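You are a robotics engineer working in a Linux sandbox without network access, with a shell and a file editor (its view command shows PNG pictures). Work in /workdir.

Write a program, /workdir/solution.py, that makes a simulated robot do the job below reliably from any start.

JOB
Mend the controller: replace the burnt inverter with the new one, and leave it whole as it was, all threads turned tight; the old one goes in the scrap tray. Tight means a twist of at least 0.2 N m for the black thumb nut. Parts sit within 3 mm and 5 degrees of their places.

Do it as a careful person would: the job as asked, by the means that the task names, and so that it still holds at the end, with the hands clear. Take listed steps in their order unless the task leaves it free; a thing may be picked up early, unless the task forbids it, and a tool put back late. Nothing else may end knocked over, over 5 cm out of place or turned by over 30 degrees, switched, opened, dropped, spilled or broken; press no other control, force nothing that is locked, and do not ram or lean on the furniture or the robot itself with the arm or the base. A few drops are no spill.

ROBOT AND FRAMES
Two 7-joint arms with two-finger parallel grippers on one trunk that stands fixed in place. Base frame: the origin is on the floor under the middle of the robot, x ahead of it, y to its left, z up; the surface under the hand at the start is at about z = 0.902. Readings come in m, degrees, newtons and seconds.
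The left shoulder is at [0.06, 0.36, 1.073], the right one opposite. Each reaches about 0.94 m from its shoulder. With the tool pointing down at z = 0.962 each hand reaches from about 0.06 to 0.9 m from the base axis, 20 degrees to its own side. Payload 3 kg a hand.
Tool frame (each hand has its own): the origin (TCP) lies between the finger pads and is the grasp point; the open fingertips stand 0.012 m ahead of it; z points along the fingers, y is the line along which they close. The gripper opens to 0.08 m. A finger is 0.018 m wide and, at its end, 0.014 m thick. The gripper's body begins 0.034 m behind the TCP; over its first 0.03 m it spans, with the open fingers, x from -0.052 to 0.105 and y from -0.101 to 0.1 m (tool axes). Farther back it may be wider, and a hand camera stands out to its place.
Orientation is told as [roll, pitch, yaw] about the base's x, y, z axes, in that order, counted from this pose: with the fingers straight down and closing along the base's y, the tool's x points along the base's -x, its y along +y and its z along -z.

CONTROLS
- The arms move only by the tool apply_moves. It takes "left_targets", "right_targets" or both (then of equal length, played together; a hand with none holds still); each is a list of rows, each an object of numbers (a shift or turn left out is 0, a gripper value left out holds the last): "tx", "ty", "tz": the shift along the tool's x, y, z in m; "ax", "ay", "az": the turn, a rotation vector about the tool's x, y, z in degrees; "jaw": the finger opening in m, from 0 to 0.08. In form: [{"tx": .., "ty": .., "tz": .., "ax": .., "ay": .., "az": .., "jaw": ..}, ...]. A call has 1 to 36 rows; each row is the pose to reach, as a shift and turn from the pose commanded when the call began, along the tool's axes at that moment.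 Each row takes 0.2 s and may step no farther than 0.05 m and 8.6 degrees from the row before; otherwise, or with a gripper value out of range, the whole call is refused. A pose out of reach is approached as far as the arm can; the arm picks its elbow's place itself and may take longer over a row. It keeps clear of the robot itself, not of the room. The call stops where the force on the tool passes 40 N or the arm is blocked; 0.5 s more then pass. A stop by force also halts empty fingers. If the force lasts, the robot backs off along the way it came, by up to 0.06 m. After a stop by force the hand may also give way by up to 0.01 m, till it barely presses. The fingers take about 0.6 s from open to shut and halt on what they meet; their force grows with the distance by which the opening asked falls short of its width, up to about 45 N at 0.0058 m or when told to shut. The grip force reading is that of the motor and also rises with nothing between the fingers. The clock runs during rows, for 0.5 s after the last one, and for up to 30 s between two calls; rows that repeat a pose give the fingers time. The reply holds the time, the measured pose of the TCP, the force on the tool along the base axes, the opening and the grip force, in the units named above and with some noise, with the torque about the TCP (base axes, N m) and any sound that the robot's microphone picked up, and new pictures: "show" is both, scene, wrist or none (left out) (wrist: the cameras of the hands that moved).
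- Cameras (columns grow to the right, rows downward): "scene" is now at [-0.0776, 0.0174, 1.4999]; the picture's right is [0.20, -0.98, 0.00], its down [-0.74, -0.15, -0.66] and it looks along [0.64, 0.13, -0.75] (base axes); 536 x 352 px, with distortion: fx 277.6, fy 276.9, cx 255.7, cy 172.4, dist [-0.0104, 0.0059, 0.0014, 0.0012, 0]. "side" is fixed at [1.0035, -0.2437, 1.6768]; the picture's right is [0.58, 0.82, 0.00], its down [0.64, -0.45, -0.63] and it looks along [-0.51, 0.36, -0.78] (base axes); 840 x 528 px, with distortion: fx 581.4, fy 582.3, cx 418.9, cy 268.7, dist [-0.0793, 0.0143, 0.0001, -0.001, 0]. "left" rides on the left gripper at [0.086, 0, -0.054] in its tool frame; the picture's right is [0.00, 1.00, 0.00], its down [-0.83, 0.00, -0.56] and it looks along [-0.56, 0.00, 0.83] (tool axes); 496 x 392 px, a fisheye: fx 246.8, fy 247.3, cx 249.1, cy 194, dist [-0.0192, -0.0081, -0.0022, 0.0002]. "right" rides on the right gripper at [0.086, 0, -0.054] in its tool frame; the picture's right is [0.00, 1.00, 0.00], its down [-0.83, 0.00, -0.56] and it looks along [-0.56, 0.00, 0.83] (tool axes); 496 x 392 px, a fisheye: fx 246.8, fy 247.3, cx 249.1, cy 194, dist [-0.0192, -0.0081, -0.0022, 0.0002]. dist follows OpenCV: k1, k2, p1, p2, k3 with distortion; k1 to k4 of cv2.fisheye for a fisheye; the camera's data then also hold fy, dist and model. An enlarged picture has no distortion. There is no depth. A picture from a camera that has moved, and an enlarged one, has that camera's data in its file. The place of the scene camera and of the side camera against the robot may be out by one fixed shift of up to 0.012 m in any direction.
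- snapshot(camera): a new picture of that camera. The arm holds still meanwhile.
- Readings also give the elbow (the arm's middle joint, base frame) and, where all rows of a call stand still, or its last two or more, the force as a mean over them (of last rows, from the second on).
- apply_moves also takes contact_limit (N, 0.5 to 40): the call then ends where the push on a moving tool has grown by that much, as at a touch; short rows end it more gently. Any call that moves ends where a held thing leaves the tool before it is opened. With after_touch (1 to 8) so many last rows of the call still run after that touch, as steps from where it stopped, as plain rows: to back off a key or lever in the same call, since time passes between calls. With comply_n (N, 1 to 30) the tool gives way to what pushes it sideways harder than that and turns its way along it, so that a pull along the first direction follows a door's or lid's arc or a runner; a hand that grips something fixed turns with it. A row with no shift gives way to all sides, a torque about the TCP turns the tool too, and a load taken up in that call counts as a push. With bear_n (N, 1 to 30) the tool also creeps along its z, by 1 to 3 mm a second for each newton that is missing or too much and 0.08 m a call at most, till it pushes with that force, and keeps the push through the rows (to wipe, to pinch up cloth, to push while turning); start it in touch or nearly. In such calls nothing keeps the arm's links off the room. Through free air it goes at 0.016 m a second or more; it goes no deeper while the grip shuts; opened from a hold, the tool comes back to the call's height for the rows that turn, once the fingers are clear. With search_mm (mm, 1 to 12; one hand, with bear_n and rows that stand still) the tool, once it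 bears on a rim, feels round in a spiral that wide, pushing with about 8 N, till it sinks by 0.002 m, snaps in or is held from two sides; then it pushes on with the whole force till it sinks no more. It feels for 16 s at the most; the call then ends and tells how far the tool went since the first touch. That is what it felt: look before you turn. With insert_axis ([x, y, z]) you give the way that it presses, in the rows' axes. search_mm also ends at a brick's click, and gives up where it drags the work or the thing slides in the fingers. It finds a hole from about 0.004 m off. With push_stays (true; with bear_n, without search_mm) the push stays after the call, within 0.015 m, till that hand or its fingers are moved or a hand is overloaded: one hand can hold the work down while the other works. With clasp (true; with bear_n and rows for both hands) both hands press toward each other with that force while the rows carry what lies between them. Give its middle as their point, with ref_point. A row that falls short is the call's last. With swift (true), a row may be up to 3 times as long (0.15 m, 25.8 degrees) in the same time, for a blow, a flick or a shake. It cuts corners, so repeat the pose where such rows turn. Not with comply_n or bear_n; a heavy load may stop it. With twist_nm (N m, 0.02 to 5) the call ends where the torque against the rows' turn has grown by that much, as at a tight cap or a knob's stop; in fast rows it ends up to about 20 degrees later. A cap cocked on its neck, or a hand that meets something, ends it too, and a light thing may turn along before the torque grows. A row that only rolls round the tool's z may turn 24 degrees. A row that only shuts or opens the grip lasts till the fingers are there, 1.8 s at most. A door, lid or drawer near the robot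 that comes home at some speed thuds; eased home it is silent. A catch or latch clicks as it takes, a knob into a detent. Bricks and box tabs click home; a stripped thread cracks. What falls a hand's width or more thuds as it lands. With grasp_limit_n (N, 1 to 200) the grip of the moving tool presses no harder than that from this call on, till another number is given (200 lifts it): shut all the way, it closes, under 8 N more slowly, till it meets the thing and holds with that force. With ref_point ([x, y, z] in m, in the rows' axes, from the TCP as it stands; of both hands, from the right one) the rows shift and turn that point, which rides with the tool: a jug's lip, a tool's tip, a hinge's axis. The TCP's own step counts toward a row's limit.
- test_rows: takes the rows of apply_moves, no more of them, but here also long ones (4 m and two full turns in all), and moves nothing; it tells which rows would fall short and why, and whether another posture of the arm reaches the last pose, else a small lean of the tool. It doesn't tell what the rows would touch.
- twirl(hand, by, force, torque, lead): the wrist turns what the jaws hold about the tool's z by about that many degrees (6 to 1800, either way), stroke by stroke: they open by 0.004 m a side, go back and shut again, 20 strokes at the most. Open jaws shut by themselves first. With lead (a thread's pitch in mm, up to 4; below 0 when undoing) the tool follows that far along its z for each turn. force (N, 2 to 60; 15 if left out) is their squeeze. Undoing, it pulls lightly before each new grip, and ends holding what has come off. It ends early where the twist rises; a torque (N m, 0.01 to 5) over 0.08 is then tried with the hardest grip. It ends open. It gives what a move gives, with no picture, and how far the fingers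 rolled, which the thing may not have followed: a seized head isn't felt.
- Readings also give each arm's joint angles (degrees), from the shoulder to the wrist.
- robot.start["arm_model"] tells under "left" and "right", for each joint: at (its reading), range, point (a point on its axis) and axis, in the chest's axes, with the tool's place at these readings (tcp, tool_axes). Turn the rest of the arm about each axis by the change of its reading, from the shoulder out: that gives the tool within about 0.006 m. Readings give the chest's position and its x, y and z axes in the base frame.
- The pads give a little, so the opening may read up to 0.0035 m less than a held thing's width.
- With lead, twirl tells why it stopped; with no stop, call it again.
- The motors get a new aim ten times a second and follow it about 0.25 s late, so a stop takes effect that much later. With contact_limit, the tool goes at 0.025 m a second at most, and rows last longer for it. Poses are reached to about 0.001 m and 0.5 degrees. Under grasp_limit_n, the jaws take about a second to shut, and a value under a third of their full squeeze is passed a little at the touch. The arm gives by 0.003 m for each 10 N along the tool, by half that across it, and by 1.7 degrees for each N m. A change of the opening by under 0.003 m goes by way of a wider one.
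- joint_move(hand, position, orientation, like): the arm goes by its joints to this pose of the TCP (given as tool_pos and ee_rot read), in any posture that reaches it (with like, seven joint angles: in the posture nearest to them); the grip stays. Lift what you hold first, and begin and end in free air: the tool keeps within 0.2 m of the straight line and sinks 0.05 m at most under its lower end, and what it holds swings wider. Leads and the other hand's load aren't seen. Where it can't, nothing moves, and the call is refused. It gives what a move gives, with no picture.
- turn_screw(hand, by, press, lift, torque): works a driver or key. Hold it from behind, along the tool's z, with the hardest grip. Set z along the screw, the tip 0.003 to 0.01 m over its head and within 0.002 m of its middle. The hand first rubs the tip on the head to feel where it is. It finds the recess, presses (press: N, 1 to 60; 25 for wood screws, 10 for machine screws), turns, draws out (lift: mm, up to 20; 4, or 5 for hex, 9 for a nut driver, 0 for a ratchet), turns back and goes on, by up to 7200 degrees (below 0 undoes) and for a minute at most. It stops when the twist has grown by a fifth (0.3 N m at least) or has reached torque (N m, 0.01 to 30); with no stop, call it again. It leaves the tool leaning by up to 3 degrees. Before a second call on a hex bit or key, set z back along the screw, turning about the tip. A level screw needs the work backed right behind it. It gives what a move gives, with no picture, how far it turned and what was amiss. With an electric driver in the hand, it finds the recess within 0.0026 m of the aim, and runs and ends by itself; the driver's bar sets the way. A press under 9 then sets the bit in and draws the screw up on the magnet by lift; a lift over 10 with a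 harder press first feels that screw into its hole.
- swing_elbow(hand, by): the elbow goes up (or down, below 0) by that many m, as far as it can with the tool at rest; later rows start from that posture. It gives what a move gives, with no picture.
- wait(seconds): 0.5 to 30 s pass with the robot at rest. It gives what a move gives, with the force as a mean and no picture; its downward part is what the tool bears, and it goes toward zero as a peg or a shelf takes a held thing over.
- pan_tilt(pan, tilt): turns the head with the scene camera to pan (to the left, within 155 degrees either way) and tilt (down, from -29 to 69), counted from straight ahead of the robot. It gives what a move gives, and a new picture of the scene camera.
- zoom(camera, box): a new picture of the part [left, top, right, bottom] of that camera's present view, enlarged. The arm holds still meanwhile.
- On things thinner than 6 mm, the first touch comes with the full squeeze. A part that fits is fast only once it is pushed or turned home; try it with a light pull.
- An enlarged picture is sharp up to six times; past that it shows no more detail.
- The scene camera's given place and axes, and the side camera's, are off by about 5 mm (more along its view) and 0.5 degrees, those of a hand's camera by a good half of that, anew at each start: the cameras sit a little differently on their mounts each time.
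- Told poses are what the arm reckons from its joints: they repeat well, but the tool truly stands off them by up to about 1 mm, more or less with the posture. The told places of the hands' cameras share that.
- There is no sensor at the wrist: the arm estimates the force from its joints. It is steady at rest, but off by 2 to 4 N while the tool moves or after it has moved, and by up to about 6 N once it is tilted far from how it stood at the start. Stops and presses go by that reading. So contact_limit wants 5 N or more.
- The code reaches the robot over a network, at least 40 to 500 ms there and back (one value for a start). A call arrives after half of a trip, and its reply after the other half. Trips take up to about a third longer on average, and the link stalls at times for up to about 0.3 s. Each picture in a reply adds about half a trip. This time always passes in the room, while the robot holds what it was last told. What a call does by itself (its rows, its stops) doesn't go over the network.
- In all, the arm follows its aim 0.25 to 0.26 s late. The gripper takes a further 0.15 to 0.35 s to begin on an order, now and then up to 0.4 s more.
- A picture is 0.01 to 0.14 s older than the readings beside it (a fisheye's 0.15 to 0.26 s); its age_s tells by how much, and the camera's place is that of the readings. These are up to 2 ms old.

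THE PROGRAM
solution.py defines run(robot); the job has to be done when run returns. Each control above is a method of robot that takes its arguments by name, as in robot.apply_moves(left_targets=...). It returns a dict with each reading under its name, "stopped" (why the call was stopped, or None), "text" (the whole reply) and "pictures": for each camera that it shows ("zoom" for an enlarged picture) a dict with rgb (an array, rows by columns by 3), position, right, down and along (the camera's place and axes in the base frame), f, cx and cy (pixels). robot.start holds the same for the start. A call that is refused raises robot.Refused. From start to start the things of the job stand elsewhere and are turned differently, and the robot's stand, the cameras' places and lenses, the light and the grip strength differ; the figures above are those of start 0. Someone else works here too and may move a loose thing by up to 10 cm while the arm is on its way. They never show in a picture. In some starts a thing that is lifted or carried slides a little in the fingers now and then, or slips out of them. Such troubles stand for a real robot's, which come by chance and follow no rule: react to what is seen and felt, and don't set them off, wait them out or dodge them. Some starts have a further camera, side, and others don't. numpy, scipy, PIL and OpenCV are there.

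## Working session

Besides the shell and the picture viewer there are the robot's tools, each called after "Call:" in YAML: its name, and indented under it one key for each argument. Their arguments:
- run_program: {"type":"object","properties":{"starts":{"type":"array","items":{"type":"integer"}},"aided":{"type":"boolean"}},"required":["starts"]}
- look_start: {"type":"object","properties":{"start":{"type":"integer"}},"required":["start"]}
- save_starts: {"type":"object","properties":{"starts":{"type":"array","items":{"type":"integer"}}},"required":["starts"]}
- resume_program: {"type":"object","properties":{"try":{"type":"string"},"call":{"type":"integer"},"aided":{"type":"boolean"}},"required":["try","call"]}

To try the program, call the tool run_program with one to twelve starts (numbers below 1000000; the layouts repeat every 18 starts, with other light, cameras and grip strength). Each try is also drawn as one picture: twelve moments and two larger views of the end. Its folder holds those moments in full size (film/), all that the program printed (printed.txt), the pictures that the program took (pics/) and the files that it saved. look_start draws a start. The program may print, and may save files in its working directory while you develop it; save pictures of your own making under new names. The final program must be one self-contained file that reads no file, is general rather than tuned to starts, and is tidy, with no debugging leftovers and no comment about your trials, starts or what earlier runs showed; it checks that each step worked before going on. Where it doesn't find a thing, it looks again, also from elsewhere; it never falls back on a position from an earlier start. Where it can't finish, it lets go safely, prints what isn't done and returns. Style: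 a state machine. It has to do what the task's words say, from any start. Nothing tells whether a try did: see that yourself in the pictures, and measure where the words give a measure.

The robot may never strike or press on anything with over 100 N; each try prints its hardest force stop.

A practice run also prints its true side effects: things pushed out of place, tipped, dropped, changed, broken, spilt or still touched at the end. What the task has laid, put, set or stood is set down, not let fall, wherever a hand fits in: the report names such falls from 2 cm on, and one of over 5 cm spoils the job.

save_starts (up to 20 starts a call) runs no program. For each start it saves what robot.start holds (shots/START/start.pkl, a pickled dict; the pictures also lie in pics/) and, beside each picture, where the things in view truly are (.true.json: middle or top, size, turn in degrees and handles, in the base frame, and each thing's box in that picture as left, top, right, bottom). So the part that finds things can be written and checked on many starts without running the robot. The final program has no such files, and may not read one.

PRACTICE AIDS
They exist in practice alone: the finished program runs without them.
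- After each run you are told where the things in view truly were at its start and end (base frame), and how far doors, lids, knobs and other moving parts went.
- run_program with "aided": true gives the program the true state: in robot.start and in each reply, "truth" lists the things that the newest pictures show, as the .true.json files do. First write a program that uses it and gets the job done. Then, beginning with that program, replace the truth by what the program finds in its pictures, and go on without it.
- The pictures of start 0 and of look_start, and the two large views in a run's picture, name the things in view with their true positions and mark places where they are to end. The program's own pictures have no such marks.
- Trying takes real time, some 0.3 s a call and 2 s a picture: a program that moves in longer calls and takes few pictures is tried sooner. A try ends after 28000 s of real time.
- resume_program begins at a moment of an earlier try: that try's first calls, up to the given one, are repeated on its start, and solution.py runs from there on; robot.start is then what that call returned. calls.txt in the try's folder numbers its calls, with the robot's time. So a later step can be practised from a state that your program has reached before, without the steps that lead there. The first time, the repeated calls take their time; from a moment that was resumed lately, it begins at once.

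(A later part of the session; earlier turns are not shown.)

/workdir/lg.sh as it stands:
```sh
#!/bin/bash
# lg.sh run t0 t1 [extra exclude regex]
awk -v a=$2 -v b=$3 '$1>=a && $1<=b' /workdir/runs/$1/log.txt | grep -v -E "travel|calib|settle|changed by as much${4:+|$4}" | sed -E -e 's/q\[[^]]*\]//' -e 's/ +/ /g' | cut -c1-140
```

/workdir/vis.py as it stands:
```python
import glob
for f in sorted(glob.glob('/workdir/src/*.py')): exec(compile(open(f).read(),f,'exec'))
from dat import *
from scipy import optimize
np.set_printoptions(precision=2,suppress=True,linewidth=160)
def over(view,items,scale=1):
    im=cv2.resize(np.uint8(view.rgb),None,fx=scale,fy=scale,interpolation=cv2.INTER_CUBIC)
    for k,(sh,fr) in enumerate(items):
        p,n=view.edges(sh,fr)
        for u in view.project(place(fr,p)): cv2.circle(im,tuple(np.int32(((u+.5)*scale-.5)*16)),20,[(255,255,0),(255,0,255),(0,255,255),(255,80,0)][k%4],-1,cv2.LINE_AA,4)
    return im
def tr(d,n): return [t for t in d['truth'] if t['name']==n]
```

Call:
run_program:
  starts: [1,4,6,8,10,11,12,14,15,16,21,35]
  aided: true

```text
start 1: the program ran to its end; ended at 646 s after 326 calls; force stops 0; side effects: none; picture: runs/021_start1/film.png
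truly, at the start (base frame, m): motor controller base middle [0.672, 0.001, 0.95], turned -125.0 degrees; inverter middle [0.74, 0.14, 0.923], turned -100.0 degrees; blue controller cover middle [0.672, 0.001, 0.953], turned -125.0 degrees; black thumb nut middle [0.706, 0.05, 0.987], turned -125.0 degrees; black thumb nut middle [0.638, -0.048, 0.987], turned -125.0 degrees; scrap top [0.71, -0.215, 0.906], turned -90.0 degrees; scrap tray middle [0.71, -0.215, 0.919], turned -90.0 degrees; parts scale middle [0.698, -0.45, 0.911], turned -90.0 degrees; parts scale tare button middle [0.612, -0.505, 0.921], slid to -0.0 (shut 0.0, open 0.002); spares holder middle [0.7, 0.19, 0.909], turned -90.0 degrees; safety goggles middle [0.898, 0.15, 0.939], turned -70.0 degrees; left rework bench drawer middle [0.696, -0.071, 0.778], slid to 0.0 (shut 0.0, open 0.415); pliers middle [0.942, -0.105, 0.91], turned -60.0 degrees
truly, at the end (base frame, m): motor controller base middle [0.672, 0.002, 0.95], turned -124.0 degrees; inverter middle [0.684, 0.018, 0.949], turned -124.0 degrees; inverter middle [0.74, 0.14, 0.923], turned -100.0 degrees; blue controller cover middle [0.799, -0.08, 0.929], turned 150.0 degrees; black thumb nut middle [0.61, 0.1, 0.909], turned 0.0 degrees; black thumb nut middle [0.591, -0.181, 0.909], turned 0.0 degrees; burnt inverter middle [0.71, -0.194, 0.927], turned -120.0 degrees; scrap top [0.71, -0.215, 0.906], turned -90.0 degrees; parts scale tare button middle [0.612, -0.505, 0.921], slid to -0.0 (shut 0.0, open 0.002); parts scale middle [0.698, -0.45, 0.911], turned -90.0 degrees; scrap tray middle [0.71, -0.215, 0.919], turned -90.0 degrees; spares holder middle [0.7, 0.19, 0.909], turned -90.0 degrees
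truly, parts that move: parts scale tare button slides from 0 (shut) to 2 (open) mm: -0 at the start, -0 to -0 on the way, -0 at the end; left rework bench drawer slides from 0 (shut) to 415 (open) mm: 0 at the start, 0 to 0 on the way, 0 at the end
plug the new inverter in: the new inverter is not where it was
plug the new inverter in: the new inverter is not where it was
plug the new inverter in: the new inverter is not where it was
plug the new inverter in: the new inverter is not where it was
plug the new inverter in: the new inverter is not where it was
Not done: plug the new inverter in; put the cover on; do the nuts up tight; put the controller back

start 4: the program ran to its end; ended at 1685 s after 943 calls; force stops 1, the hardest at 40 N; side effects: none; picture: runs/021_start4/film.png
truly, at the start (base frame, m): motor controller base middle [0.719, -0.012, 0.95], turned -94.0 degrees; inverter middle [0.593, 0.173, 0.923], turned -21.0 degrees; blue controller cover middle [0.719, -0.012, 0.953], turned -94.0 degrees; black thumb nut middle [0.723, 0.048, 0.987], turned -94.0 degrees; black thumb nut middle [0.715, -0.071, 0.987], turned -94.0 degrees; scrap top [0.71, -0.215, 0.906], turned -90.0 degrees; spares holder middle [0.7, 0.19, 0.909], turned -90.0 degrees; safety goggles middle [0.898, 0.15, 0.939], turned -70.0 degrees; scrap tray middle [0.71, -0.215, 0.919], turned -90.0 degrees; parts scale tare button middle [0.612, -0.505, 0.921], slid to -0.0 (shut 0.0, open 0.002); parts scale middle [0.698, -0.45, 0.911], turned -90.0 degrees
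truly, at the end (base frame, m): motor controller base middle [0.728, -0.001, 0.95], turned -107.0 degrees; inverter middle [0.723, -0.02, 0.949], turned -107.0 degrees; blue controller cover middle [0.728, -0.001, 0.953], turned -107.0 degrees; black thumb nut middle [0.746, 0.056, 0.987], turned -11.0 degrees; black thumb nut middle [0.711, -0.058, 0.987], turned 17.0 degrees; burnt inverter middle [0.71, -0.194, 0.927], turned -90.0 degrees; scrap top [0.71, -0.215, 0.906], turned -90.0 degrees; parts scale tare button middle [0.612, -0.505, 0.921], slid to -0.0 (shut 0.0, open 0.002); parts scale middle [0.698, -0.45, 0.911], turned -90.0 degrees; scrap tray middle [0.71, -0.215, 0.919], turned -90.0 degrees; spares holder middle [0.7, 0.19, 0.909], turned -90.0 degrees
truly, parts that move: parts scale tare button slides from 0 (shut) to 2 (open) mm: -0 at the start, -0 to -0 on the way, -0 at the end; left rework bench drawer slides from 0 (shut) to 415 (open) mm: 0 at the start, 0 to 0 on the way, 0 at the end
do the nuts up tight: stopped in row 1 (left hand): the held thing left the tool; the commanded pose is now the measured one
The controller is mended.

start 6: the program ran to its end; ended at 2011 s after 1153 calls; force stops 0; side effects: none; picture: runs/021_start6/film.png
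truly, at the start (base frame, m): motor controller base middle [0.692, 0.047, 0.95], turned -92.0 degrees; inverter middle [0.781, -0.02, 0.923], turned -23.0 degrees; blue controller cover middle [0.692, 0.047, 0.953], turned -92.0 degrees; black thumb nut middle [0.694, 0.107, 0.987], turned -92.0 degrees; black thumb nut middle [0.689, -0.013, 0.987], turned -92.0 degrees; scrap top [0.71, -0.165, 0.906], turned -90.0 degrees; scrap tray middle [0.71, -0.165, 0.919], turned -90.0 degrees; parts scale middle [0.698, -0.4, 0.911], turned -90.0 degrees; spares holder middle [0.7, 0.24, 0.909], turned -90.0 degrees; parts scale tare button middle [0.612, -0.455, 0.921], slid to -0.0 (shut 0.0, open 0.002); safety goggles middle [0.898, 0.2, 0.939], turned -70.0 degrees; pliers middle [0.942, -0.055, 0.91], turned -60.0 degrees; plastic beaker middle [0.998, -0.31, 0.942], turned 0.0 degrees; bottle cap middle [1.008, -0.47, 1.045], turned -90.0 degrees
truly, at the end (base frame, m): motor controller base middle [0.692, 0.047, 0.95], turned -96.0 degrees; inverter middle [0.694, 0.067, 0.949], turned -96.0 degrees; inverter middle [0.69, 0.027, 0.949], turned -96.0 degrees; blue controller cover middle [0.692, 0.047, 0.953], turned -96.0 degrees; black thumb nut middle [0.698, 0.106, 0.987], turned 2.0 degrees; black thumb nut middle [0.685, -0.013, 0.987], turned 32.0 degrees; burnt inverter middle [0.712, -0.145, 0.927], turned -90.0 degrees; scrap top [0.71, -0.165, 0.906], turned -90.0 degrees; parts scale tare button middle [0.612, -0.455, 0.921], slid to -0.0 (shut 0.0, open 0.002); parts scale middle [0.698, -0.4, 0.911], turned -90.0 degrees; spares holder middle [0.7, 0.24, 0.909], turned -90.0 degrees; scrap tray middle [0.71, -0.165, 0.919], turned -90.0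 degrees
truly, parts that move: parts scale tare button slides from 0 (shut) to 2 (open) mm: -0 at the start, -0 to -0 on the way, -0 at the end; left rework bench drawer slides from 0 (shut) to 415 (open) mm: 0 at the start, 0 to 0 on the way, 0 at the end
put the cover on: the cover does not go into its place
The controller is mended.

start 8: the program ran to its end; ended at 1511 s after 913 calls; force stops 0; side effects: none; picture: runs/021_start8/film.png
truly, at the start (base frame, m): motor controller base middle [0.661, 0.049, 0.95], turned -53.0 degrees; inverter middle [0.544, 0.193, 0.923], turned -148.0 degrees; blue controller cover middle [0.661, 0.049, 0.953], turned -53.0 degrees; black thumb nut middle [0.625, 0.097, 0.987], turned -53.0 degrees; black thumb nut middle [0.697, 0.001, 0.987], turned -53.0 degrees; scrap top [0.685, -0.146, 0.906], turned 172.0 degrees; scrap tray middle [0.685, -0.146, 0.919], turned 172.0 degrees; spares holder middle [0.7, 0.19, 0.909], turned -90.0 degrees; parts scale middle [0.698, -0.45, 0.911], turned -90.0 degrees; parts scale tare button middle [0.612, -0.505, 0.921], slid to -0.0 (shut 0.0, open 0.002); safety goggles middle [0.898, 0.15, 0.939], turned -70.0 degrees
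truly, at the end (base frame, m): motor controller base middle [0.659, 0.051, 0.95], turned -57.0 degrees; inverter middle [0.67, 0.034, 0.949], turned -57.0 degrees; blue controller cover middle [0.659, 0.051, 0.953], turned -57.0 degrees; black thumb nut middle [0.626, 0.101, 0.987], turned 103.0 degrees; black thumb nut middle [0.692, 0.001, 0.987], turned 37.0 degrees; burnt inverter middle [0.685, -0.145, 0.927], turned -59.0 degrees; scrap top [0.685, -0.146, 0.906], turned 172.0 degrees; parts scale tare button middle [0.612, -0.505, 0.921], slid to -0.0 (shut 0.0, open 0.002); parts scale middle [0.698, -0.45, 0.911], turned -90.0 degrees; spares holder middle [0.7, 0.19, 0.909], turned -90.0 degrees; scrap tray middle [0.685, -0.146, 0.919], turned 172.0 degrees
truly, parts that move: parts scale tare button slides from 0 (shut) to 2 (open) mm: -0 at the start, -0 to -0 on the way, -0 at the end; left rework bench drawer slides from 0 (shut) to 415 (open) mm: 0 at the start, 0 to 0 on the way, 0 at the end
The controller is mended.

start 10: the program ran to its end; ended at 1563 s after 854 calls; force stops 0; side effects: none; picture: runs/021_start10/film.png
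truly, at the start (base frame, m): motor controller base middle [0.622, 0.071, 0.95], turned -103.0 degrees; inverter middle [0.798, 0.09, 0.923], turned 148.0 degrees; blue controller cover middle [0.622, 0.071, 0.953], turned -103.0 degrees; black thumb nut middle [0.636, 0.129, 0.987], turned -103.0 degrees; black thumb nut middle [0.608, 0.013, 0.987], turned -103.0 degrees; scrap top [0.71, -0.115, 0.906], turned -90.0 degrees; parts scale tare button middle [0.612, -0.405, 0.921], slid to -0.0 (shut 0.0, open 0.002); spares holder middle [0.7, 0.29, 0.909], turned -90.0 degrees; scrap tray middle [0.71, -0.115, 0.919], turned -90.0 degrees; parts scale middle [0.698, -0.35, 0.911], turned -90.0 degrees; safety goggles middle [0.898, 0.25, 0.939], turned -70.0 degrees
truly, at the end (base frame, m): motor controller base middle [0.62, 0.071, 0.95], turned -105.0 degrees; inverter middle [0.615, 0.051, 0.949], turned -105.0 degrees; blue controller cover middle [0.62, 0.071, 0.953], turned -105.0 degrees; black thumb nut middle [0.635, 0.129, 0.987], turned 28.0 degrees; black thumb nut middle [0.605, 0.013, 0.987], turned -122.0 degrees; burnt inverter middle [0.71, -0.094, 0.927], turned -90.0 degrees; scrap top [0.71, -0.115, 0.906], turned -90.0 degrees; parts scale tare button middle [0.612, -0.405, 0.921], slid to -0.0 (shut 0.0, open 0.002); parts scale middle [0.698, -0.35, 0.911], turned -90.0 degrees; spares holder middle [0.7, 0.29, 0.909], turned -90.0 degrees
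truly, parts that move: parts scale tare button slides from 0 (shut) to 2 (open) mm: -0 at the start, -0 to -0 on the way, -0 at the end; left rework bench drawer slides from 0 (shut) to 415 (open) mm: 0 at the start, 0 to 0 on the way, 0 at the end
The controller is mended.

start 11: the program ran to its end; ended at 1343 s after 808 calls; force stops 0; side effects: none; picture: runs/021_start11/film.png
truly, at the start (base frame, m): motor controller base middle [0.663, -0.001, 0.95], turned -65.0 degrees; inverter middle [0.618, 0.145, 0.923], turned -121.0 degrees; blue controller cover middle [0.663, -0.001, 0.953], turned -65.0 degrees; black thumb nut middle [0.638, 0.054, 0.987], turned -65.0 degrees; black thumb nut middle [0.689, -0.055, 0.987], turned -65.0 degrees; scrap top [0.71, -0.215, 0.906], turned -90.0 degrees; spares holder middle [0.7, 0.19, 0.909], turned -90.0 degrees; scrap tray middle [0.71, -0.215, 0.919], turned -90.0 degrees; parts scale middle [0.698, -0.45, 0.911], turned -90.0 degrees; safety goggles middle [0.898, 0.15, 0.939], turned -70.0 degrees; parts scale tare button middle [0.612, -0.505, 0.921], slid to -0.0 (shut 0.0, open 0.002); pliers middle [0.942, -0.105, 0.91], turned -60.0 degrees
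truly, at the end (base frame, m): motor controller base middle [0.663, -0.003, 0.95], turned -68.0 degrees; inverter middle [0.671, -0.021, 0.949], turned -68.0 degrees; blue controller cover middle [0.664, -0.003, 0.953], turned -68.0 degrees; black thumb nut middle [0.641, 0.053, 0.987], turned 65.0 degrees; black thumb nut middle [0.686, -0.058, 0.987], turned -91.0 degrees; burnt inverter middle [0.709, -0.195, 0.927], turned -59.0 degrees; scrap top [0.71, -0.215, 0.906], turned -90.0 degrees; parts scale tare button middle [0.612, -0.505, 0.921], slid to -0.0 (shut 0.0, open 0.002); parts scale middle [0.698, -0.45, 0.911], turned -90.0 degrees; scrap tray middle [0.71, -0.215, 0.919], turned -90.0 degrees; spares holder middle [0.7, 0.19, 0.909], turned -90.0 degrees
truly, parts that move: parts scale tare button slides from 0 (shut) to 2 (open) mm: -0 at the start, -0 to -0 on the way, -0 at the end; left rework bench drawer slides from 0 (shut) to 415 (open) mm: 0 at the start, 0 to 0 on the way, 0 at the end
The controller is mended.

start 12: the program ran to its end; ended at 666 s after 339 calls; force stops 0; side effects: none; picture: runs/021_start12/film.png
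truly, at the start (base frame, m): motor controller base middle [0.664, 0.041, 0.95], turned -91.0 degrees; inverter middle [0.83, -0.005, 0.923], turned -65.0 degrees; blue controller cover middle [0.664, 0.041, 0.953], turned -91.0 degrees; black thumb nut middle [0.665, 0.101, 0.987], turned -91.0 degrees; black thumb nut middle [0.663, -0.019, 0.987], turned -91.0 degrees; scrap top [0.715, -0.134, 0.906], turned 0.0 degrees; spares holder middle [0.7, 0.19, 0.909], turned -90.0 degrees; parts scale tare button middle [0.612, -0.505, 0.921], slid to -0.0 (shut 0.0, open 0.002); safety goggles middle [0.898, 0.15, 0.939], turned -70.0 degrees; parts scale middle [0.698, -0.45, 0.911], turned -90.0 degrees; scrap tray middle [0.715, -0.134, 0.919], turned 0.0 degrees
truly, at the end (base frame, m): motor controller base middle [0.663, 0.039, 0.95], turned -92.0 degrees; inverter middle [0.664, 0.059, 0.949], turned -92.0 degrees; inverter middle [0.83, -0.005, 0.923], turned -65.0 degrees; blue controller cover middle [0.61, -0.23, 0.929], turned -30.0 degrees; black thumb nut middle [0.589, 0.22, 0.909], turned 90.0 degrees; black thumb nut middle [0.58, -0.12, 0.909], turned 0.0 degrees; burnt inverter middle [0.715, -0.134, 0.927], turned -90.0 degrees; scrap top [0.715, -0.134, 0.906], turned 0.0 degrees; parts scale tare button middle [0.612, -0.505, 0.921], slid to -0.0 (shut 0.0, open 0.002); parts scale middle [0.698, -0.45, 0.911], turned -90.0 degrees; spares holder middle [0.7, 0.19, 0.909], turned -90.0 degrees; scrap tray middle [0.715, -0.134, 0.919], turned 0.0 degrees
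truly, parts that move: parts scale tare button slides from 0 (shut) to 2 (open) mm: -0 at the start, -0 to -0 on the way, -0 at the end; left rework bench drawer slides from 0 (shut) to 415 (open) mm: 0 at the start, 0 to 0 on the way, 0 at the end
plug the new inverter in: the new inverter is not where it was
plug the new inverter in: the new inverter is not where it was
plug the new inverter in: the new inverter is not where it was
plug the new inverter in: the new inverter is not where it was
plug the new inverter in: the new inverter is not where it was
Not done: plug the new inverter in; put the cover on; do the nuts up tight; put the controller back

start 14: the program ran to its end; ended at 1285 s after 867 calls; force stops 0; side effects: none; picture: runs/021_start14/film.png
truly, at the start (base frame, m): motor controller base middle [0.739, 0.101, 0.95], turned -103.0 degrees; inverter middle [0.759, 0.342, 0.923], turned -130.0 degrees; blue controller cover middle [0.739, 0.101, 0.953], turned -103.0 degrees; black thumb nut middle [0.753, 0.16, 0.987], turned -103.0 degrees; black thumb nut middle [0.726, 0.043, 0.987], turned -103.0 degrees; scrap top [0.76, -0.165, 0.906], turned -90.0 degrees; scrap tray middle [0.76, -0.165, 0.919], turned -90.0 degrees; spares holder middle [0.75, 0.24, 0.909], turned -90.0 degrees; parts scale middle [0.748, -0.4, 0.911], turned -90.0 degrees; parts scale tare button middle [0.662, -0.455, 0.921], slid to -0.0 (shut 0.0, open 0.002)
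truly, at the end (base frame, m): motor controller base middle [0.739, 0.102, 0.95], turned -103.0 degrees; inverter middle [0.734, 0.082, 0.949], turned -103.0 degrees; blue controller cover middle [0.739, 0.102, 0.953], turned -104.0 degrees; black thumb nut middle [0.753, 0.16, 0.987], turned -6.0 degrees; black thumb nut middle [0.725, 0.043, 0.987], turned -33.0 degrees; burnt inverter middle [0.76, -0.143, 0.927], turned -61.0 degrees; scrap top [0.76, -0.165, 0.906], turned -90.0 degrees; parts scale tare button middle [0.662, -0.455, 0.921], slid to -0.0 (shut 0.0, open 0.002); parts scale middle [0.748, -0.4, 0.911], turned -90.0 degrees; spares holder middle [0.75, 0.24, 0.909], turned -90.0 degrees
truly, parts that move: parts scale tare button slides from 0 (shut) to 2 (open) mm: -0 at the start, -0 to -0 on the way, -0 at the end; left rework bench drawer slides from 0 (shut) to 415 (open) mm: 0 at the start, 0 to 0 on the way, 0 at the end
The controller is mended.

start 15: the program ran to its end; ended at 1293 s after 769 calls; force stops 0; side effects: none; picture: runs/021_start15/film.png
truly, at the start (base frame, m): motor controller base middle [0.648, 0.06, 0.95], turned -54.0 degrees; inverter middle [0.795, 0.019, 0.923], turned 20.0 degrees; blue controller cover middle [0.648, 0.06, 0.953], turned -54.0 degrees; black thumb nut middle [0.612, 0.108, 0.987], turned -54.0 degrees; black thumb nut middle [0.683, 0.011, 0.987], turned -54.0 degrees; scrap top [0.71, -0.115, 0.906], turned -90.0 degrees; scrap tray middle [0.71, -0.115, 0.919], turned -90.0 degrees; spares holder middle [0.7, 0.29, 0.909], turned -90.0 degrees; parts scale tare button middle [0.612, -0.405, 0.921], slid to -0.0 (shut 0.0, open 0.002); parts scale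 middle [0.698, -0.35, 0.911], turned -90.0 degrees
truly, at the end (base frame, m): motor controller base middle [0.649, 0.061, 0.95], turned -54.0 degrees; inverter middle [0.661, 0.045, 0.949], turned -54.0 degrees; blue controller cover middle [0.649, 0.061, 0.953], turned -54.0 degrees; black thumb nut middle [0.613, 0.109, 0.987], turned 111.0 degrees; black thumb nut middle [0.684, 0.013, 0.987], turned 74.0 degrees; burnt inverter middle [0.71, -0.095, 0.927], turned -59.0 degrees; scrap top [0.71, -0.115, 0.906], turned -90.0 degrees; parts scale tare button middle [0.612, -0.405, 0.921], slid to -0.0 (shut 0.0, open 0.002); parts scale middle [0.698, -0.35, 0.911], turned -90.0 degrees; spares holder middle [0.7, 0.29, 0.909], turned -90.0 degrees
truly, parts that move: parts scale tare button slides from 0 (shut) to 2 (open) mm: -0 at the start, -0 to -0 on the way, -0 at the end; left rework bench drawer slides from 0 (shut) to 415 (open) mm: 0 at the start, 0 to 0 on the way, 0 at the end
The controller is mended.

start 16: the program ran to its end; ended at 1446 s after 923 calls; force stops 0; side effects: none; picture: runs/021_start16/film.png
truly, at the start (base frame, m): motor controller base middle [0.651, 0.136, 0.95], turned -109.0 degrees; inverter middle [0.841, 0.101, 0.923], turned 118.0 degrees; blue controller cover middle [0.651, 0.136, 0.953], turned -109.0 degrees; black thumb nut middle [0.67, 0.192, 0.987], turned -109.0 degrees; black thumb nut middle [0.631, 0.079, 0.987], turned -109.0 degrees; scrap top [0.71, -0.115, 0.906], turned -90.0 degrees; spares holder middle [0.7, 0.29, 0.909], turned -90.0 degrees; safety goggles middle [0.898, 0.25, 0.939], turned -70.0 degrees; scrap tray middle [0.71, -0.115, 0.919], turned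 -90.0 degrees
truly, at the end (base frame, m): motor controller base middle [0.65, 0.137, 0.95], turned -111.0 degrees; inverter middle [0.657, 0.156, 0.949], turned -111.0 degrees; inverter middle [0.643, 0.118, 0.949], turned -111.0 degrees; blue controller cover middle [0.65, 0.137, 0.953], turned -111.0 degrees; black thumb nut middle [0.671, 0.193, 0.987], turned -11.0 degrees; black thumb nut middle [0.629, 0.081, 0.987], turned 21.0 degrees; burnt inverter middle [0.71, -0.094, 0.927], turned -120.0 degrees; scrap top [0.71, -0.115, 0.906], turned -90.0 degrees; parts scale tare button middle [0.612, -0.405, 0.921], slid to -0.0 (shut 0.0, open 0.002); parts scale middle [0.698, -0.35, 0.911], turned -90.0 degrees; spares holder middle [0.7, 0.29, 0.909], turned -90.0 degrees
truly, parts that move: parts scale tare button slides from 0 (shut) to 2 (open) mm: -0 at the start, -0 to -0 on the way, -0 at the end; left rework bench drawer slides from 0 (shut) to 415 (open) mm: 0 at the start, 0 to 0 on the way, 0 at the end
plug the new inverter in: the new inverter is not where it was
plug the new inverter in: the new inverter is not where it was
plug the new inverter in: the new inverter is not where it was
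plug the new inverter in: the new inverter is not where it was
put the cover on: the cover slipped out of the fingers
The controller is mended.

start 21: the program ran to its end; ended at 2028 s after 1239 calls; force stops 0; side effects: none; picture: runs/021_start21/film.png
truly, at the start (base frame, m): motor controller base middle [0.645, 0.021, 0.95], turned -88.0 degrees; inverter middle [0.748, 0.122, 0.923], turned 38.0 degrees; blue controller cover middle [0.645, 0.021, 0.953], turned -88.0 degrees; black thumb nut middle [0.643, 0.08, 0.987], turned -88.0 degrees; black thumb nut middle [0.648, -0.039, 0.987], turned -88.0 degrees; scrap top [0.71, -0.215, 0.906], turned -90.0 degrees; scrap tray middle [0.71, -0.215, 0.919], turned -90.0 degrees; spares holder middle [0.7, 0.19, 0.909], turned -90.0 degrees; parts scale middle [0.698, -0.45, 0.911], turned -90.0 degrees; parts scale tare button middle [0.612, -0.505, 0.921], slid to -0.0 (shut 0.0, open 0.002); left rework bench drawer middle [0.696, -0.071, 0.778], slid to 0.0 (shut 0.0, open 0.415)
truly, at the end (base frame, m): motor controller base middle [0.641, 0.019, 0.95], turned -94.0 degrees; inverter middle [0.64, -0.001, 0.949], turned -94.0 degrees; blue controller cover middle [0.641, 0.019, 0.953], turned -95.0 degrees; black thumb nut middle [0.645, 0.079, 0.987], turned 30.0 degrees; black thumb nut middle [0.636, -0.041, 0.987], turned 3.0 degrees; burnt inverter middle [0.71, -0.196, 0.927], turned -90.0 degrees; scrap top [0.71, -0.215, 0.906], turned -90.0 degrees; parts scale tare button middle [0.612, -0.505, 0.921], slid to -0.0 (shut 0.0, open 0.002); parts scale middle [0.698, -0.45, 0.911], turned -90.0 degrees; scrap tray middle [0.71, -0.215, 0.919], turned -90.0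 degrees; spares holder middle [0.7, 0.19, 0.909], turned -90.0 degrees
truly, parts that move: parts scale tare button slides from 0 (shut) to 2 (open) mm: -0 at the start, -0 to -0 on the way, -0 at the end; left rework bench drawer slides from 0 (shut) to 415 (open) mm: 0 at the start, 0 to 0 on the way, 0 at the end
The controller is mended.

start 35: the program ran to its end; ended at 1455 s after 659 calls; force stops 0; side effects: none; picture: runs/021_start35/film.png
truly, at the start (base frame, m): motor controller base middle [0.652, 0.008, 0.95], turned -49.0 degrees; inverter middle [0.632, 0.197, 0.91], turned -46.0 degrees; blue controller cover middle [0.652, 0.008, 0.953], turned -49.0 degrees; black thumb nut middle [0.612, 0.053, 0.987], turned -49.0 degrees; black thumb nut middle [0.691, -0.037, 0.987], turned -49.0 degrees; scrap top [0.71, -0.215, 0.906], turned -90.0 degrees; scrap tray middle [0.71, -0.215, 0.919], turned -90.0 degrees; spares holder middle [0.7, 0.19, 0.909], turned -90.0 degrees; parts scale middle [0.698, -0.45, 0.911], turned -90.0 degrees; parts scale tare button middle [0.612, -0.505, 0.921], slid to -0.0 (shut 0.0, open 0.002); left rework bench drawer middle [0.696, -0.071, 0.778], slid to 0.0 (shut 0.0, open 0.415); safety goggles middle [0.898, 0.15, 0.939], turned -70.0 degrees; pliers middle [0.942, -0.105, 0.91], turned -60.0 degrees
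truly, at the end (base frame, m): motor controller base middle [0.652, 0.008, 0.95], turned -48.0 degrees; inverter middle [0.639, 0.023, 0.949], turned -48.0 degrees; inverter middle [0.6, 0.149, 0.91], turned 60.0 degrees; blue controller cover middle [0.59, -0.202, 0.929], turned -90.0 degrees; black thumb nut middle [0.711, 0.091, 0.909], turned -1.0 degrees; black thumb nut middle [0.601, -0.081, 0.909], turned 29.0 degrees; burnt inverter middle [0.71, -0.194, 0.927], turned -61.0 degrees; scrap top [0.71, -0.215, 0.906], turned -90.0 degrees; parts scale tare button middle [0.612, -0.505, 0.921], slid to -0.0 (shut 0.0, open 0.002); parts scale middle [0.698, -0.45, 0.911], turned -90.0 degrees; scrap tray middle [0.71, -0.215, 0.919], turned -90.0 degrees; spares holder middle [0.7, 0.19, 0.909], turned -90.0 degrees
truly, parts that move: parts scale tare button slides from 0 (shut) to 2 (open) mm: -0 at the start, -0 to -0 on the way, -0 at the end; left rework bench drawer slides from 0 (shut) to 415 (open) mm: 0 at the start, 0 to 0 on the way, 0 at the end
plug the new inverter in: the new inverter cannot be gripped as it must be
plug the new inverter in: the new inverter cannot be gripped as it must be
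plug the new inverter in: the new inverter cannot be gripped as it must be
plug the new inverter in: the new inverter cannot be gripped as it must be
plug the new inverter in: the new inverter cannot be gripped as it must be
Not done: plug the new inverter in; put the cover on; do the nuts up tight; put the controller back
```

```bash
cd /workdir; for s in 1 12 16; do echo == $s; grep -E "MODULE|##|calib" runs/021_start$s/log.txt | cut -c1-150 | head -32; done
```

```text
== 1
   5.0   calib left 0.80 [-1.52 -2.88  4.12]
  10.7   calib right 0.78 [-0.35 -0.72  2.97]
  13.8   calib left 0.80 [-1.52 -2.88  4.12]
  16.6   calib right 0.78 [-0.35 -0.72  2.97]
  16.6    fit#1 MODULE n54 v2 (738.2 140.7 924.3 y79.3 t0.0) like 0.47 err [-1.8   0.69  1.34] yaw -100.0 tilt 0
  16.6    fit#2 MODULE n1 v2 (738.2 140.7 924.3 y79.3 t0.0) like 0.47 err [-1.8   0.69  1.34] yaw -100.0 tilt 0
 458.0    fit#33 MODULE n7 v2 (738.2 141.3 924.3 y79.8 t0.0) like 0.12 err [-1.82  1.3   1.29] yaw -100.0 tilt 0
 458.0    fit#34 MODULE n1 v2 (738.2 141.3 922.7 y79.4 t2.4) like 0.15 err [-1.82  1.28 -0.31] yaw -100.0 tilt 0
 458.0 ## plug the new inverter in: the new inverter is not where it was
 472.6   calib left 0.80 [-1.52 -2.88  4.12]
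 477.5   calib right 0.78 [-0.35 -0.72  2.97]
 480.3   calib left 0.80 [-1.52 -2.88  4.12]
 483.1   calib right 0.78 [-0.35 -0.72  2.97]
 483.1    fit#38 MODULE n7 v2 (739.5 140.4 923.1 y80.1 t0.0) like 0.49 err [-0.54  0.4   0.06] yaw -100.0 tilt 0
 483.1    fit#39 MODULE n1 v2 (739.5 140.4 923.1 y80.1 t0.0) like 0.49 err [-0.54  0.4   0.06] yaw -100.0 tilt 0
 504.8    fit#46 MODULE n7 v2 (739.0 141.6 922.1 y79.7 t0.0) like 0.12 err [-1.04  1.58 -0.9 ] yaw -100.0 tilt 0
 504.8    fit#47 MODULE n1 v2 (738.7 141.6 922.2 y79.8 t0.9) like 0.12 err [-1.29  1.55 -0.84] yaw -100.0 tilt 0
 504.8 ## plug the new inverter in: the new inverter is not where it was
 517.5   calib left 0.80 [-1.52 -2.88  4.12]
 521.3   calib right 0.78 [-0.35 -0.72  2.97]
 524.1   calib left 0.80 [-1.52 -2.88  4.12]
 527.0   calib right 0.78 [-0.35 -0.72  2.97]
 527.0    fit#51 MODULE n7 v2 (739.8 140.1 922.8 y80.0 t0.0) like 0.48 err [-0.16  0.07 -0.24] yaw -100.0 tilt 0
 527.0    fit#52 MODULE n1 v2 (739.8 140.1 922.8 y80.0 t0.0) like 0.48 err [-0.16  0.07 -0.24] yaw -100.0 tilt 0
 548.9    fit#59 MODULE n7 v2 (738.8 141.4 922.5 y80.0 t0.0) like 0.16 err [-1.22  1.35 -0.52] yaw -100.0 tilt 0
 548.9    fit#60 MODULE n1 v2 (738.5 141.1 922.6 y80.0 t1.2) like 0.16 err [-1.53  1.13 -0.36] yaw -100.0 tilt 0
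 548.9 ## plug the new inverter in: the new inverter is not where it was
 561.5   calib left 0.80 [-1.52 -2.88  4.12]
 565.4   calib right 0.78 [-0.35 -0.72  2.97]
 568.2   calib left 0.80 [-1.52 -2.88  4.12]
 571.0   calib right 0.78 [-0.35 -0.72  2.97]
 571.0    fit#64 MODULE n7 v2 (739.2 140.0 922.4 y80.1 t0.0) like 0.46 err [-0.82 -0.05 -0.56] yaw -100.0 tilt 0
== 12
   5.1   calib left 0.78 [-2.02 -2.    2.94]
  10.8   calib right 0.78 [-4.29  0.91 -1.31]
  14.0   calib left 0.78 [-2.02 -2.    2.94]
  16.8   calib right 0.78 [-4.29  0.91 -1.31]
  16.8    fit#1 MODULE n54 v2 (845.1 15.6 909.7 y35.6 t90.0) like 0.00 err [ 15.13  20.61 -13.34] yaw -65.0 tilt 0
  16.8    fit#2 MODULE n1 v2 (845.1 15.6 909.7 y35.6 t90.0) like 0.00 err [ 15.13  20.61 -13.34] yaw -65.0 tilt 0
  28.3   calib left 0.78 [-2.02 -2.    2.94]
  30.9   calib right 0.78 [-4.29  0.91 -1.31]
  30.9    fit#5 MODULE n54 v2 (830.0 -4.3 924.5 y115.2 t0.0) like 0.42 err [0.04 0.74 1.48] yaw -65.0 tilt 0
  30.9    fit#6 MODULE n1 v2 (830.1 -4.3 924.3 y114.7 t0.4) like 0.43 err [0.07 0.65 1.3 ] yaw -65.0 tilt 0
 474.5    fit#35 MODULE n7 v2 (830.4 -5.1 923.0 y114.9 t0.0) like 0.16 err [ 0.41 -0.13 -0.03] yaw -65.0 tilt 0
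 474.5    fit#36 MODULE n1 v2 (830.3 -5.2 923.3 y114.9 t0.4) like 0.16 err [ 0.32 -0.21  0.28] yaw -65.0 tilt 0
 474.5 ## plug the new inverter in: the new inverter is not where it was
 488.7   calib left 0.78 [-2.02 -2.    2.94]
 493.7   calib right 0.78 [-4.29  0.91 -1.31]
 496.6   calib left 0.78 [-2.02 -2.    2.94]
 499.4   calib right 0.78 [-4.29  0.91 -1.31]
 499.4    fit#40 MODULE n7 v2 (824.4 21.2 923.2 y143.9 t0.0) like 0.09 err [-5.58 26.19  0.23] yaw -65.0 tilt 0
 499.4    fit#41 MODULE n1 v2 (823.0 22.3 924.0 y145.5 t10.6) like 0.12 err [-6.97 27.29  1.02] yaw -65.0 tilt 0
 499.4    fit#48 MODULE n54 v2 (661.6 56.4 946.6 y88.2 t0.0) like 0.45 err [-2.37 -2.56 -2.39] yaw -92.0 tilt 0
 499.4    fit#49 MODULE n1 v2 (663.1 61.9 938.8 y89.0 t2.9) like 0.35 err [ -0.94   2.88 -10.16] yaw -92.0 tilt 0
 499.4    fit#50 MODULE n54 v2 (830.3 13.5 921.9 y150.4 t0.0) like 0.30 err [ 0.35 18.53 -1.08] yaw -65.0 tilt 0
 499.4    fit#51 MODULE n1 v2 (829.9 13.4 923.0 y95.1 t177.7) like 0.33 err [-0.1  18.4  -0.04] yaw -65.0 tilt 0
 528.5    fit#52 MODULE n7 v2 (826.1 0.7 922.5 y152.0 t0.0) like 0.04 err [-3.88  5.67 -0.48] yaw -65.0 tilt 0
 528.5    fit#53 MODULE n1 v2 (826.2 0.2 921.6 y-117.3 t174.7) like 0.03 err [-3.75  5.21 -1.44] yaw -65.0 tilt 0
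 528.5 ## plug the new inverter in: the new inverter is not where it was
 542.5   calib left 0.78 [-2.02 -2.    2.94]
 546.4   calib right 0.78 [-4.29  0.91 -1.31]
 549.2   calib left 0.78 [-2.02 -2.    2.94]
 552.0   calib right 0.78 [-4.29  0.91 -1.31]
 552.0    fit#57 MODULE n7 v2 (829.7 17.1 922.1 y146.4 t0.0) like 0.36 err [-0.26 22.12 -0.88] yaw -65.0 tilt 0
 552.0    fit#58 MODULE n1 v2 (828.4 17.4 920.6 y-27.0 t168.7) like 0.39 err [-1.58 22.38 -2.38] yaw -65.0 tilt 0
== 16
   5.0   calib left 0.77 [ 3.02 -0.99  2.96]
  10.4   calib right 0.79 [ 0.78  0.66 -4.82]
  13.4   calib left 0.77 [ 3.02 -0.99  2.96]
  16.1   calib right 0.79 [ 0.78  0.66 -4.82]
  16.1    fit#1 MODULE n54 v2 (841.1 99.1 924.1 y118.3 t0.0) like 0.52 err [ 0.07 -1.87  1.07] yaw 118.0 tilt 0
  16.1    fit#2 MODULE n1 v2 (841.1 99.1 924.1 y118.3 t0.0) like 0.52 err [ 0.07 -1.87  1.07] yaw 118.0 tilt 0
 441.3    fit#33 MODULE n7 v2 (840.1 100.6 922.1 y118.2 t0.0) like 0.13 err [-0.89 -0.38 -0.87] yaw 118.0 tilt 0
 441.3    fit#34 MODULE n1 v2 (840.2 100.4 922.1 y118.2 t0.7) like 0.13 err [-0.85 -0.61 -0.94] yaw 118.0 tilt 0
 441.3 ## plug the new inverter in: the new inverter is not where it was
 454.6   calib left 0.77 [ 3.02 -0.99  2.96]
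 459.5   calib right 0.79 [ 0.78  0.66 -4.82]
 462.3   calib left 0.77 [ 3.02 -0.99  2.96]
 465.0   calib right 0.79 [ 0.78  0.66 -4.82]
 465.0    fit#38 MODULE n7 v2 (841.0 100.1 924.0 y118.7 t0.0) like 0.52 err [-0.02 -0.87  0.97] yaw 118.0 tilt 0
 465.0    fit#39 MODULE n1 v2 (841.0 100.1 924.0 y118.7 t0.0) like 0.52 err [-0.02 -0.87  0.97] yaw 118.0 tilt 0
 484.5    fit#46 MODULE n7 v2 (840.1 100.6 922.3 y117.5 t0.0) like 0.10 err [-0.88 -0.38 -0.71] yaw 118.0 tilt 0
 484.5    fit#47 MODULE n1 v2 (840.0 100.1 922.1 y118.6 t1.8) like 0.10 err [-1.04 -0.86 -0.85] yaw 118.0 tilt 0
 484.5 ## plug the new inverter in: the new inverter is not where it was
 496.1   calib left 0.77 [ 3.02 -0.99  2.96]
 499.8   calib right 0.79 [ 0.78  0.66 -4.82]
 502.5   calib left 0.77 [ 3.02 -0.99  2.96]
 505.2   calib right 0.79 [ 0.78  0.66 -4.82]
 505.2    fit#51 MODULE n7 v2 (841.4 99.8 923.2 y118.5 t0.0) like 0.54 err [ 0.41 -1.22  0.24] yaw 118.0 tilt 0
 505.2    fit#52 MODULE n1 v2 (841.4 99.8 923.2 y118.5 t0.0) like 0.54 err [ 0.41 -1.22  0.24] yaw 118.0 tilt 0
 524.9    fit#59 MODULE n7 v2 (840.3 100.7 921.6 y118.2 t0.0) like 0.14 err [-0.72 -0.27 -1.41] yaw 118.0 tilt 0
 524.9    fit#60 MODULE n1 v2 (840.3 100.7 921.6 y118.2 t0.0) like 0.14 err [-0.72 -0.27 -1.41] yaw 118.0 tilt 0
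 524.9 ## plug the new inverter in: the new inverter is not where it was
 536.7   calib left 0.77 [ 3.02 -0.99  2.96]
 540.4   calib right 0.79 [ 0.78  0.66 -4.82]
 543.1   calib left 0.77 [ 3.02 -0.99  2.96]
 545.8   calib right 0.79 [ 0.78  0.66 -4.82]
 545.8    fit#64 MODULE n7 v2 (841.4 99.8 923.6 y118.1 t0.0) like 0.53 err [ 0.4  -1.21  0.62] yaw 118.0 tilt 0
```

```bash
cd /workdir && cat fv.py refit.py
```

```text
from vis import *
_c={}
def fits(run):
    if run not in _c: _c[run]=pickle.load(open(f'/workdir/runs/{run}/fits.pkl','rb'))
    return _c[run]
def getfit(run,i):
    F=fits(run)[i]; vs=[]
    for pic,jpg,frame,bl,mat in F['views']:
        p=dict(pic,rgb=cv2.imdecode(jpg,1))
        vs.append(View(p,frame,[(globals()[n] if isinstance(n,str) else hand_shape(n),f) for n,f in bl],mat))
    return globals()[F['kind']],F,vs
def ps(F):
    t,y=tilt_and_yaw(F); return '(%.1f %.1f %.1f y%.1f t%.1f)'%(*F[:3,3]*1000,y,length(t))
if __name__=='__main__':
    import sys
    w=int(sys.argv[1]); ims=[]
    for a in sys.argv[2:]:
        if 'start' in a: run=a; continue
        items=[]
        for i in a.split(','):
            k,F,vs=getfit(run,int(i)); items.append((k,F['result'][0]))
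        ims+=[over(v,items) for v in vs]
    sheet(ims,min(len(ims),1400//w),w)
from fv import *
import sys
from multiprocessing import Pool
TN = dict(NUT='black thumb nut', COVER='blue controller cover', MODULE='inverter', BURNT='burnt inverter', TRAY='scrap tray', HOLDER='spares holder', BASE='motor controller base')
def terr(F,fr):
    ts=[t for t in F['truth'] or [] if t['name']==TN[F['kind']]]
    if not ts: return ''
    c=fr[:3,3]+(UP*.048 if F['kind']=='BASE' else 0); t=min(ts,key=lambda t:length(c-t['centre']))
    return '%s tilt %s'%(((c-t['centre'])*1000).round(1) if c[2]>.5 else '',t['tilt'] if c[2]>.5 else [t['tilt'] for t in ts])
def one(a):
    k,F,vs=getfit(*a); r=best_fit(k,F['guesses'],vs,F['spread'])
    return '%s %d %s was %s %.2f now %s %.2f %s'%(a[0][-3:],a[1],F['kind'],ps(F['result'][0]),F['result'][1],ps(r[0]),r[1],terr(F,r[0]))
if __name__=='__main__':
    jobs=[]
    for a in sys.argv[1:]:
        if 'start' in a: run=a
        elif a in TN: jobs+=[(run,i) for i,F in enumerate(fits(run)) if F['kind']==a]
        else: jobs.append((run,int(a)))
    cv2.setNumThreads(1)
    for l in map(one,jobs): print(l)
```

```bash
cd /workdir && python fv.py 340 021_start1 33 021_start12 35 50 021_start16 33
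```

```text
(no output)
```

View /workdir/v/m.png

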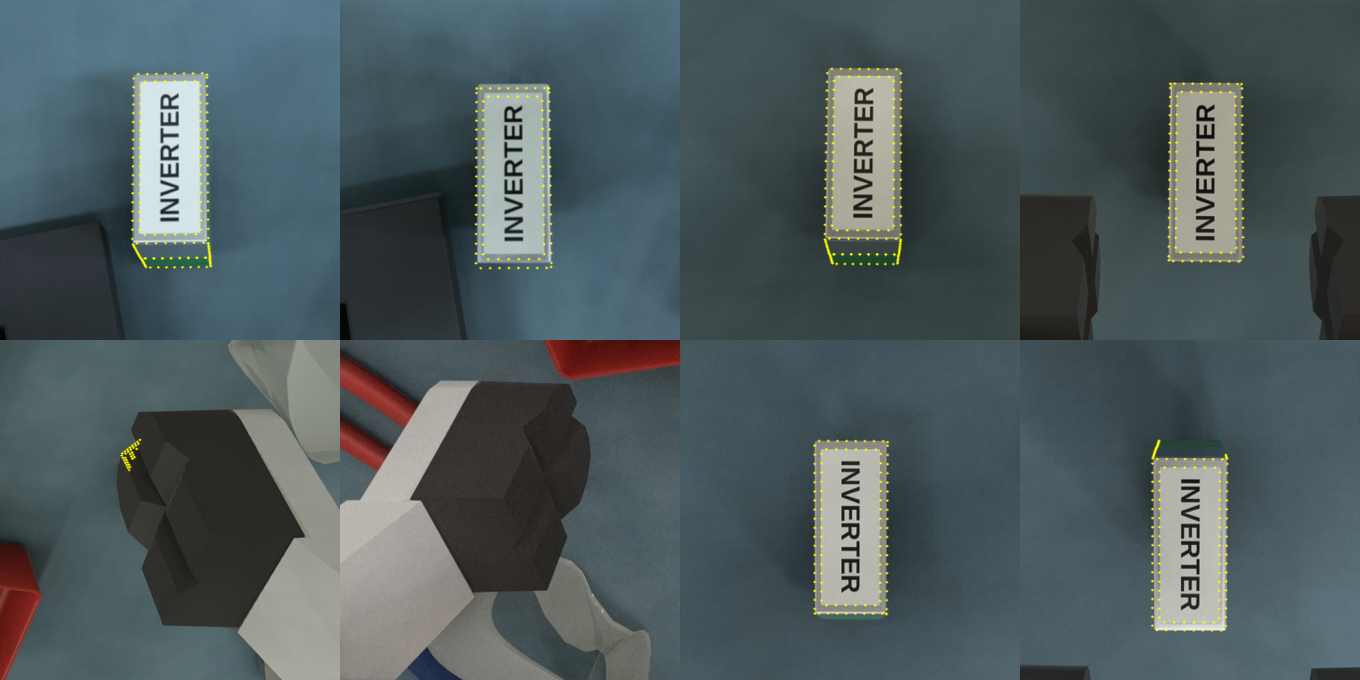

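```bash
cd /workdir && grep -E "STATE|##|stop:|heard" runs/021_start4/log.txt | grep -v "changed by as much" | cut -c1-150; echo; grep -E "STATE|##" runs/021_start6/log.txt | cut -c1-150; echo; grep -E "STATE|##" runs/021_start21/log.txt | cut -c1-150
```

```text
   0.0 STATE find the things cpu 0
  19.6 STATE bring the controller within reach cpu 14
  19.6 STATE take the nuts off cpu 15
 333.1 STATE take the cover off cpu 23
 379.3 STATE pull the burnt inverter cpu 27
 454.0    >> heard: pop
 462.9 STATE put the burnt inverter in the scrap tray cpu 32
 496.1 STATE plug the new inverter in cpu 37
 553.8    >> heard: snap
 564.1 STATE put the cover on cpu 46
 626.1 STATE do the nuts up tight cpu 54
1007.0    stop: stopped (left hand): the force on the tool passed its limit at 40 N (the readings are from
1012.0    stop: stopped in row 1 (left hand): the held thing left the tool; the commanded pose is now the 
1012.0 ## do the nuts up tight: stopped in row 1 (left hand): the held thing left the tool; the commanded pose is now the measured one
1037.3 STATE do the nuts up tight cpu 84
1676.1 STATE put the controller back cpu 128
1684.5 ## The controller is mended.

   0.0 STATE find the things cpu 0
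  20.0 STATE bring the controller within reach cpu 13
  20.0 STATE take the nuts off cpu 13
 333.1 STATE take the cover off cpu 22
 386.2 STATE pull the burnt inverter cpu 25
 468.7 STATE put the burnt inverter in the scrap tray cpu 31
 502.8 STATE plug the new inverter in cpu 36
 572.5 STATE put the cover on cpu 44
 739.1 ## put the cover on: the cover does not go into its place
 787.5 STATE put the cover on cpu 67
 855.6 STATE do the nuts up tight cpu 74
2000.4 STATE put the controller back cpu 148
2011.2 ## The controller is mended.

   0.0 STATE find the things cpu 0
  19.4 STATE bring the controller within reach cpu 14
  19.4 STATE take the nuts off cpu 14
 330.1 STATE take the cover off cpu 23
 371.4 STATE pull the burnt inverter cpu 26
 455.6 STATE put the burnt inverter in the scrap tray cpu 31
 489.2 STATE plug the new inverter in cpu 36
 564.1 STATE put the cover on cpu 44
 636.9 STATE do the nuts up tight cpu 52
2016.7 STATE put the controller back cpu 148
2027.5 ## The controller is mended.
```

```bash
cd /workdir && ./lg.sh 021_start4 680 1040 "COVER n11|stroke" | cut -c1-200; grep tighten runs/021_start4/log.txt | cut -c1-260
```

```text
 685.4 fit#54 COVER n7 v2 (719.0 -11.9 952.2 y86.5 t0.0) like 0.64 err [ 0.97 0.14 -0.76] yaw -94.0 tilt 0
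 685.4 fit#55 NUT n7 v2 (722.3 48.1 994.2 y-4.5 t0.2) like 0.67 err [0.3 0.09 0.23] yaw 55.0 tilt 0
 685.4 fit#56 NUT n1 v2 (722.3 48.1 994.2 y-4.5 t0.2) like 0.67 err [0.3 0.09 0.23] yaw 55.0 tilt 0
 692.7 lower l (722.1 47.8 1002.4 y55.3 t0.1) w41.2 F[ 0.5 -1.2 -0.6]
 775.7 press l (721.8 48.1 995.5 y55.6 t0.4) w24.6 F[-2.1 -0.7 14.9]
 924.8 tighten False 49 T0.00 24.6/17/0.51/2/-97 T0.29
 947.5 press l (725.1 47.6 995.7 y68.9 t0.8) w23.2 F[-3.5 0.1 18.3]
1007.0 stop: stopped (left hand): the force on the tool passed its limit at 40 N (the readings are from
1012.0 stop: stopped in row 1 (left hand): the held thing left the tool; the commanded pose is now the 
1012.0 ## do the nuts up tight: stopped in row 1 (left hand): the held thing left the tool; the commanded pose is now the measured one
1015.6 let_go l (720.2 44.7 1023.3 y21.9 t0.4) w12.0 F[ 0.8 -0.8 -0.8]
1037.3 fit#80 COVER n7 v2 (726.3 -6.3 953.2 y77.2 t0.0) like 0.48 err [ 2.34 -2.3 0.15] yaw -103.0 tilt 0
1037.3 fit#81 NUT n7 v2 (739.5 53.4 987.5 y-7.5 t0.2) like 0.41 err [ 1.51 -1.6 0.49] yaw -6.0 tilt 0
1037.3 fit#82 NUT n1 v2 (739.5 53.4 987.5 y-7.5 t0.2) like 0.41 err [ 1.51 -1.6 0.49] yaw -6.0 tilt 0
1037.3 fit#83 NUT n7 v2 (598.8 -111.1 911.4 y150.6 t0.2) like 0.38 err [-1.2 -2.11 2.4 ] yaw 91.0 tilt 0
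1037.3 fit#84 NUT n1 v2 (598.8 -111.1 911.4 y150.6 t0.2) like 0.38 err [-1.2 -2.11 2.4 ] yaw 91.0 tilt 0
1037.3 fit#85 TRAY n7 v2 (711.0 -213.4 922.8 y89.9 t0.0) like 0.51 err [1. 1.63 3.83] yaw -90.0 tilt 0
1037.3 fit#86 HOLDER n7 v2 (701.1 188.6 909.5 y89.9 t0.0) like 0.63 err [ 1.05 -1.38 0.48] yaw -90.0 tilt 0
1037.3 STATE do the nuts up tight cpu 84
 924.8   tighten False 49 T0.00 24.6/17/0.51/2/-97 T0.29
1191.6   tighten True 40 T-0.04 T0.09 25.1/15/0.14/-8/-104 T-0.16 24.6/16/0.09/-8/-104 T-0.06 23.7/15/-0.01/-8/-104 T-0.27 23.5/15/0.42/-7/-104 T0.36
1505.4   tighten False 51 T0.19 23.5/16/1.15/27/-105 T0.64
1668.2   tighten True 34 T0.19 24.6/19/0.69/22/-107 T0.23 23.9/17/0.36/22/-107 23.5/19/0.66/22/-107 T0.41 23.7/19/1.12/20/-107 T0.61 24.4/19/0.88/18/-107 T0.63
```

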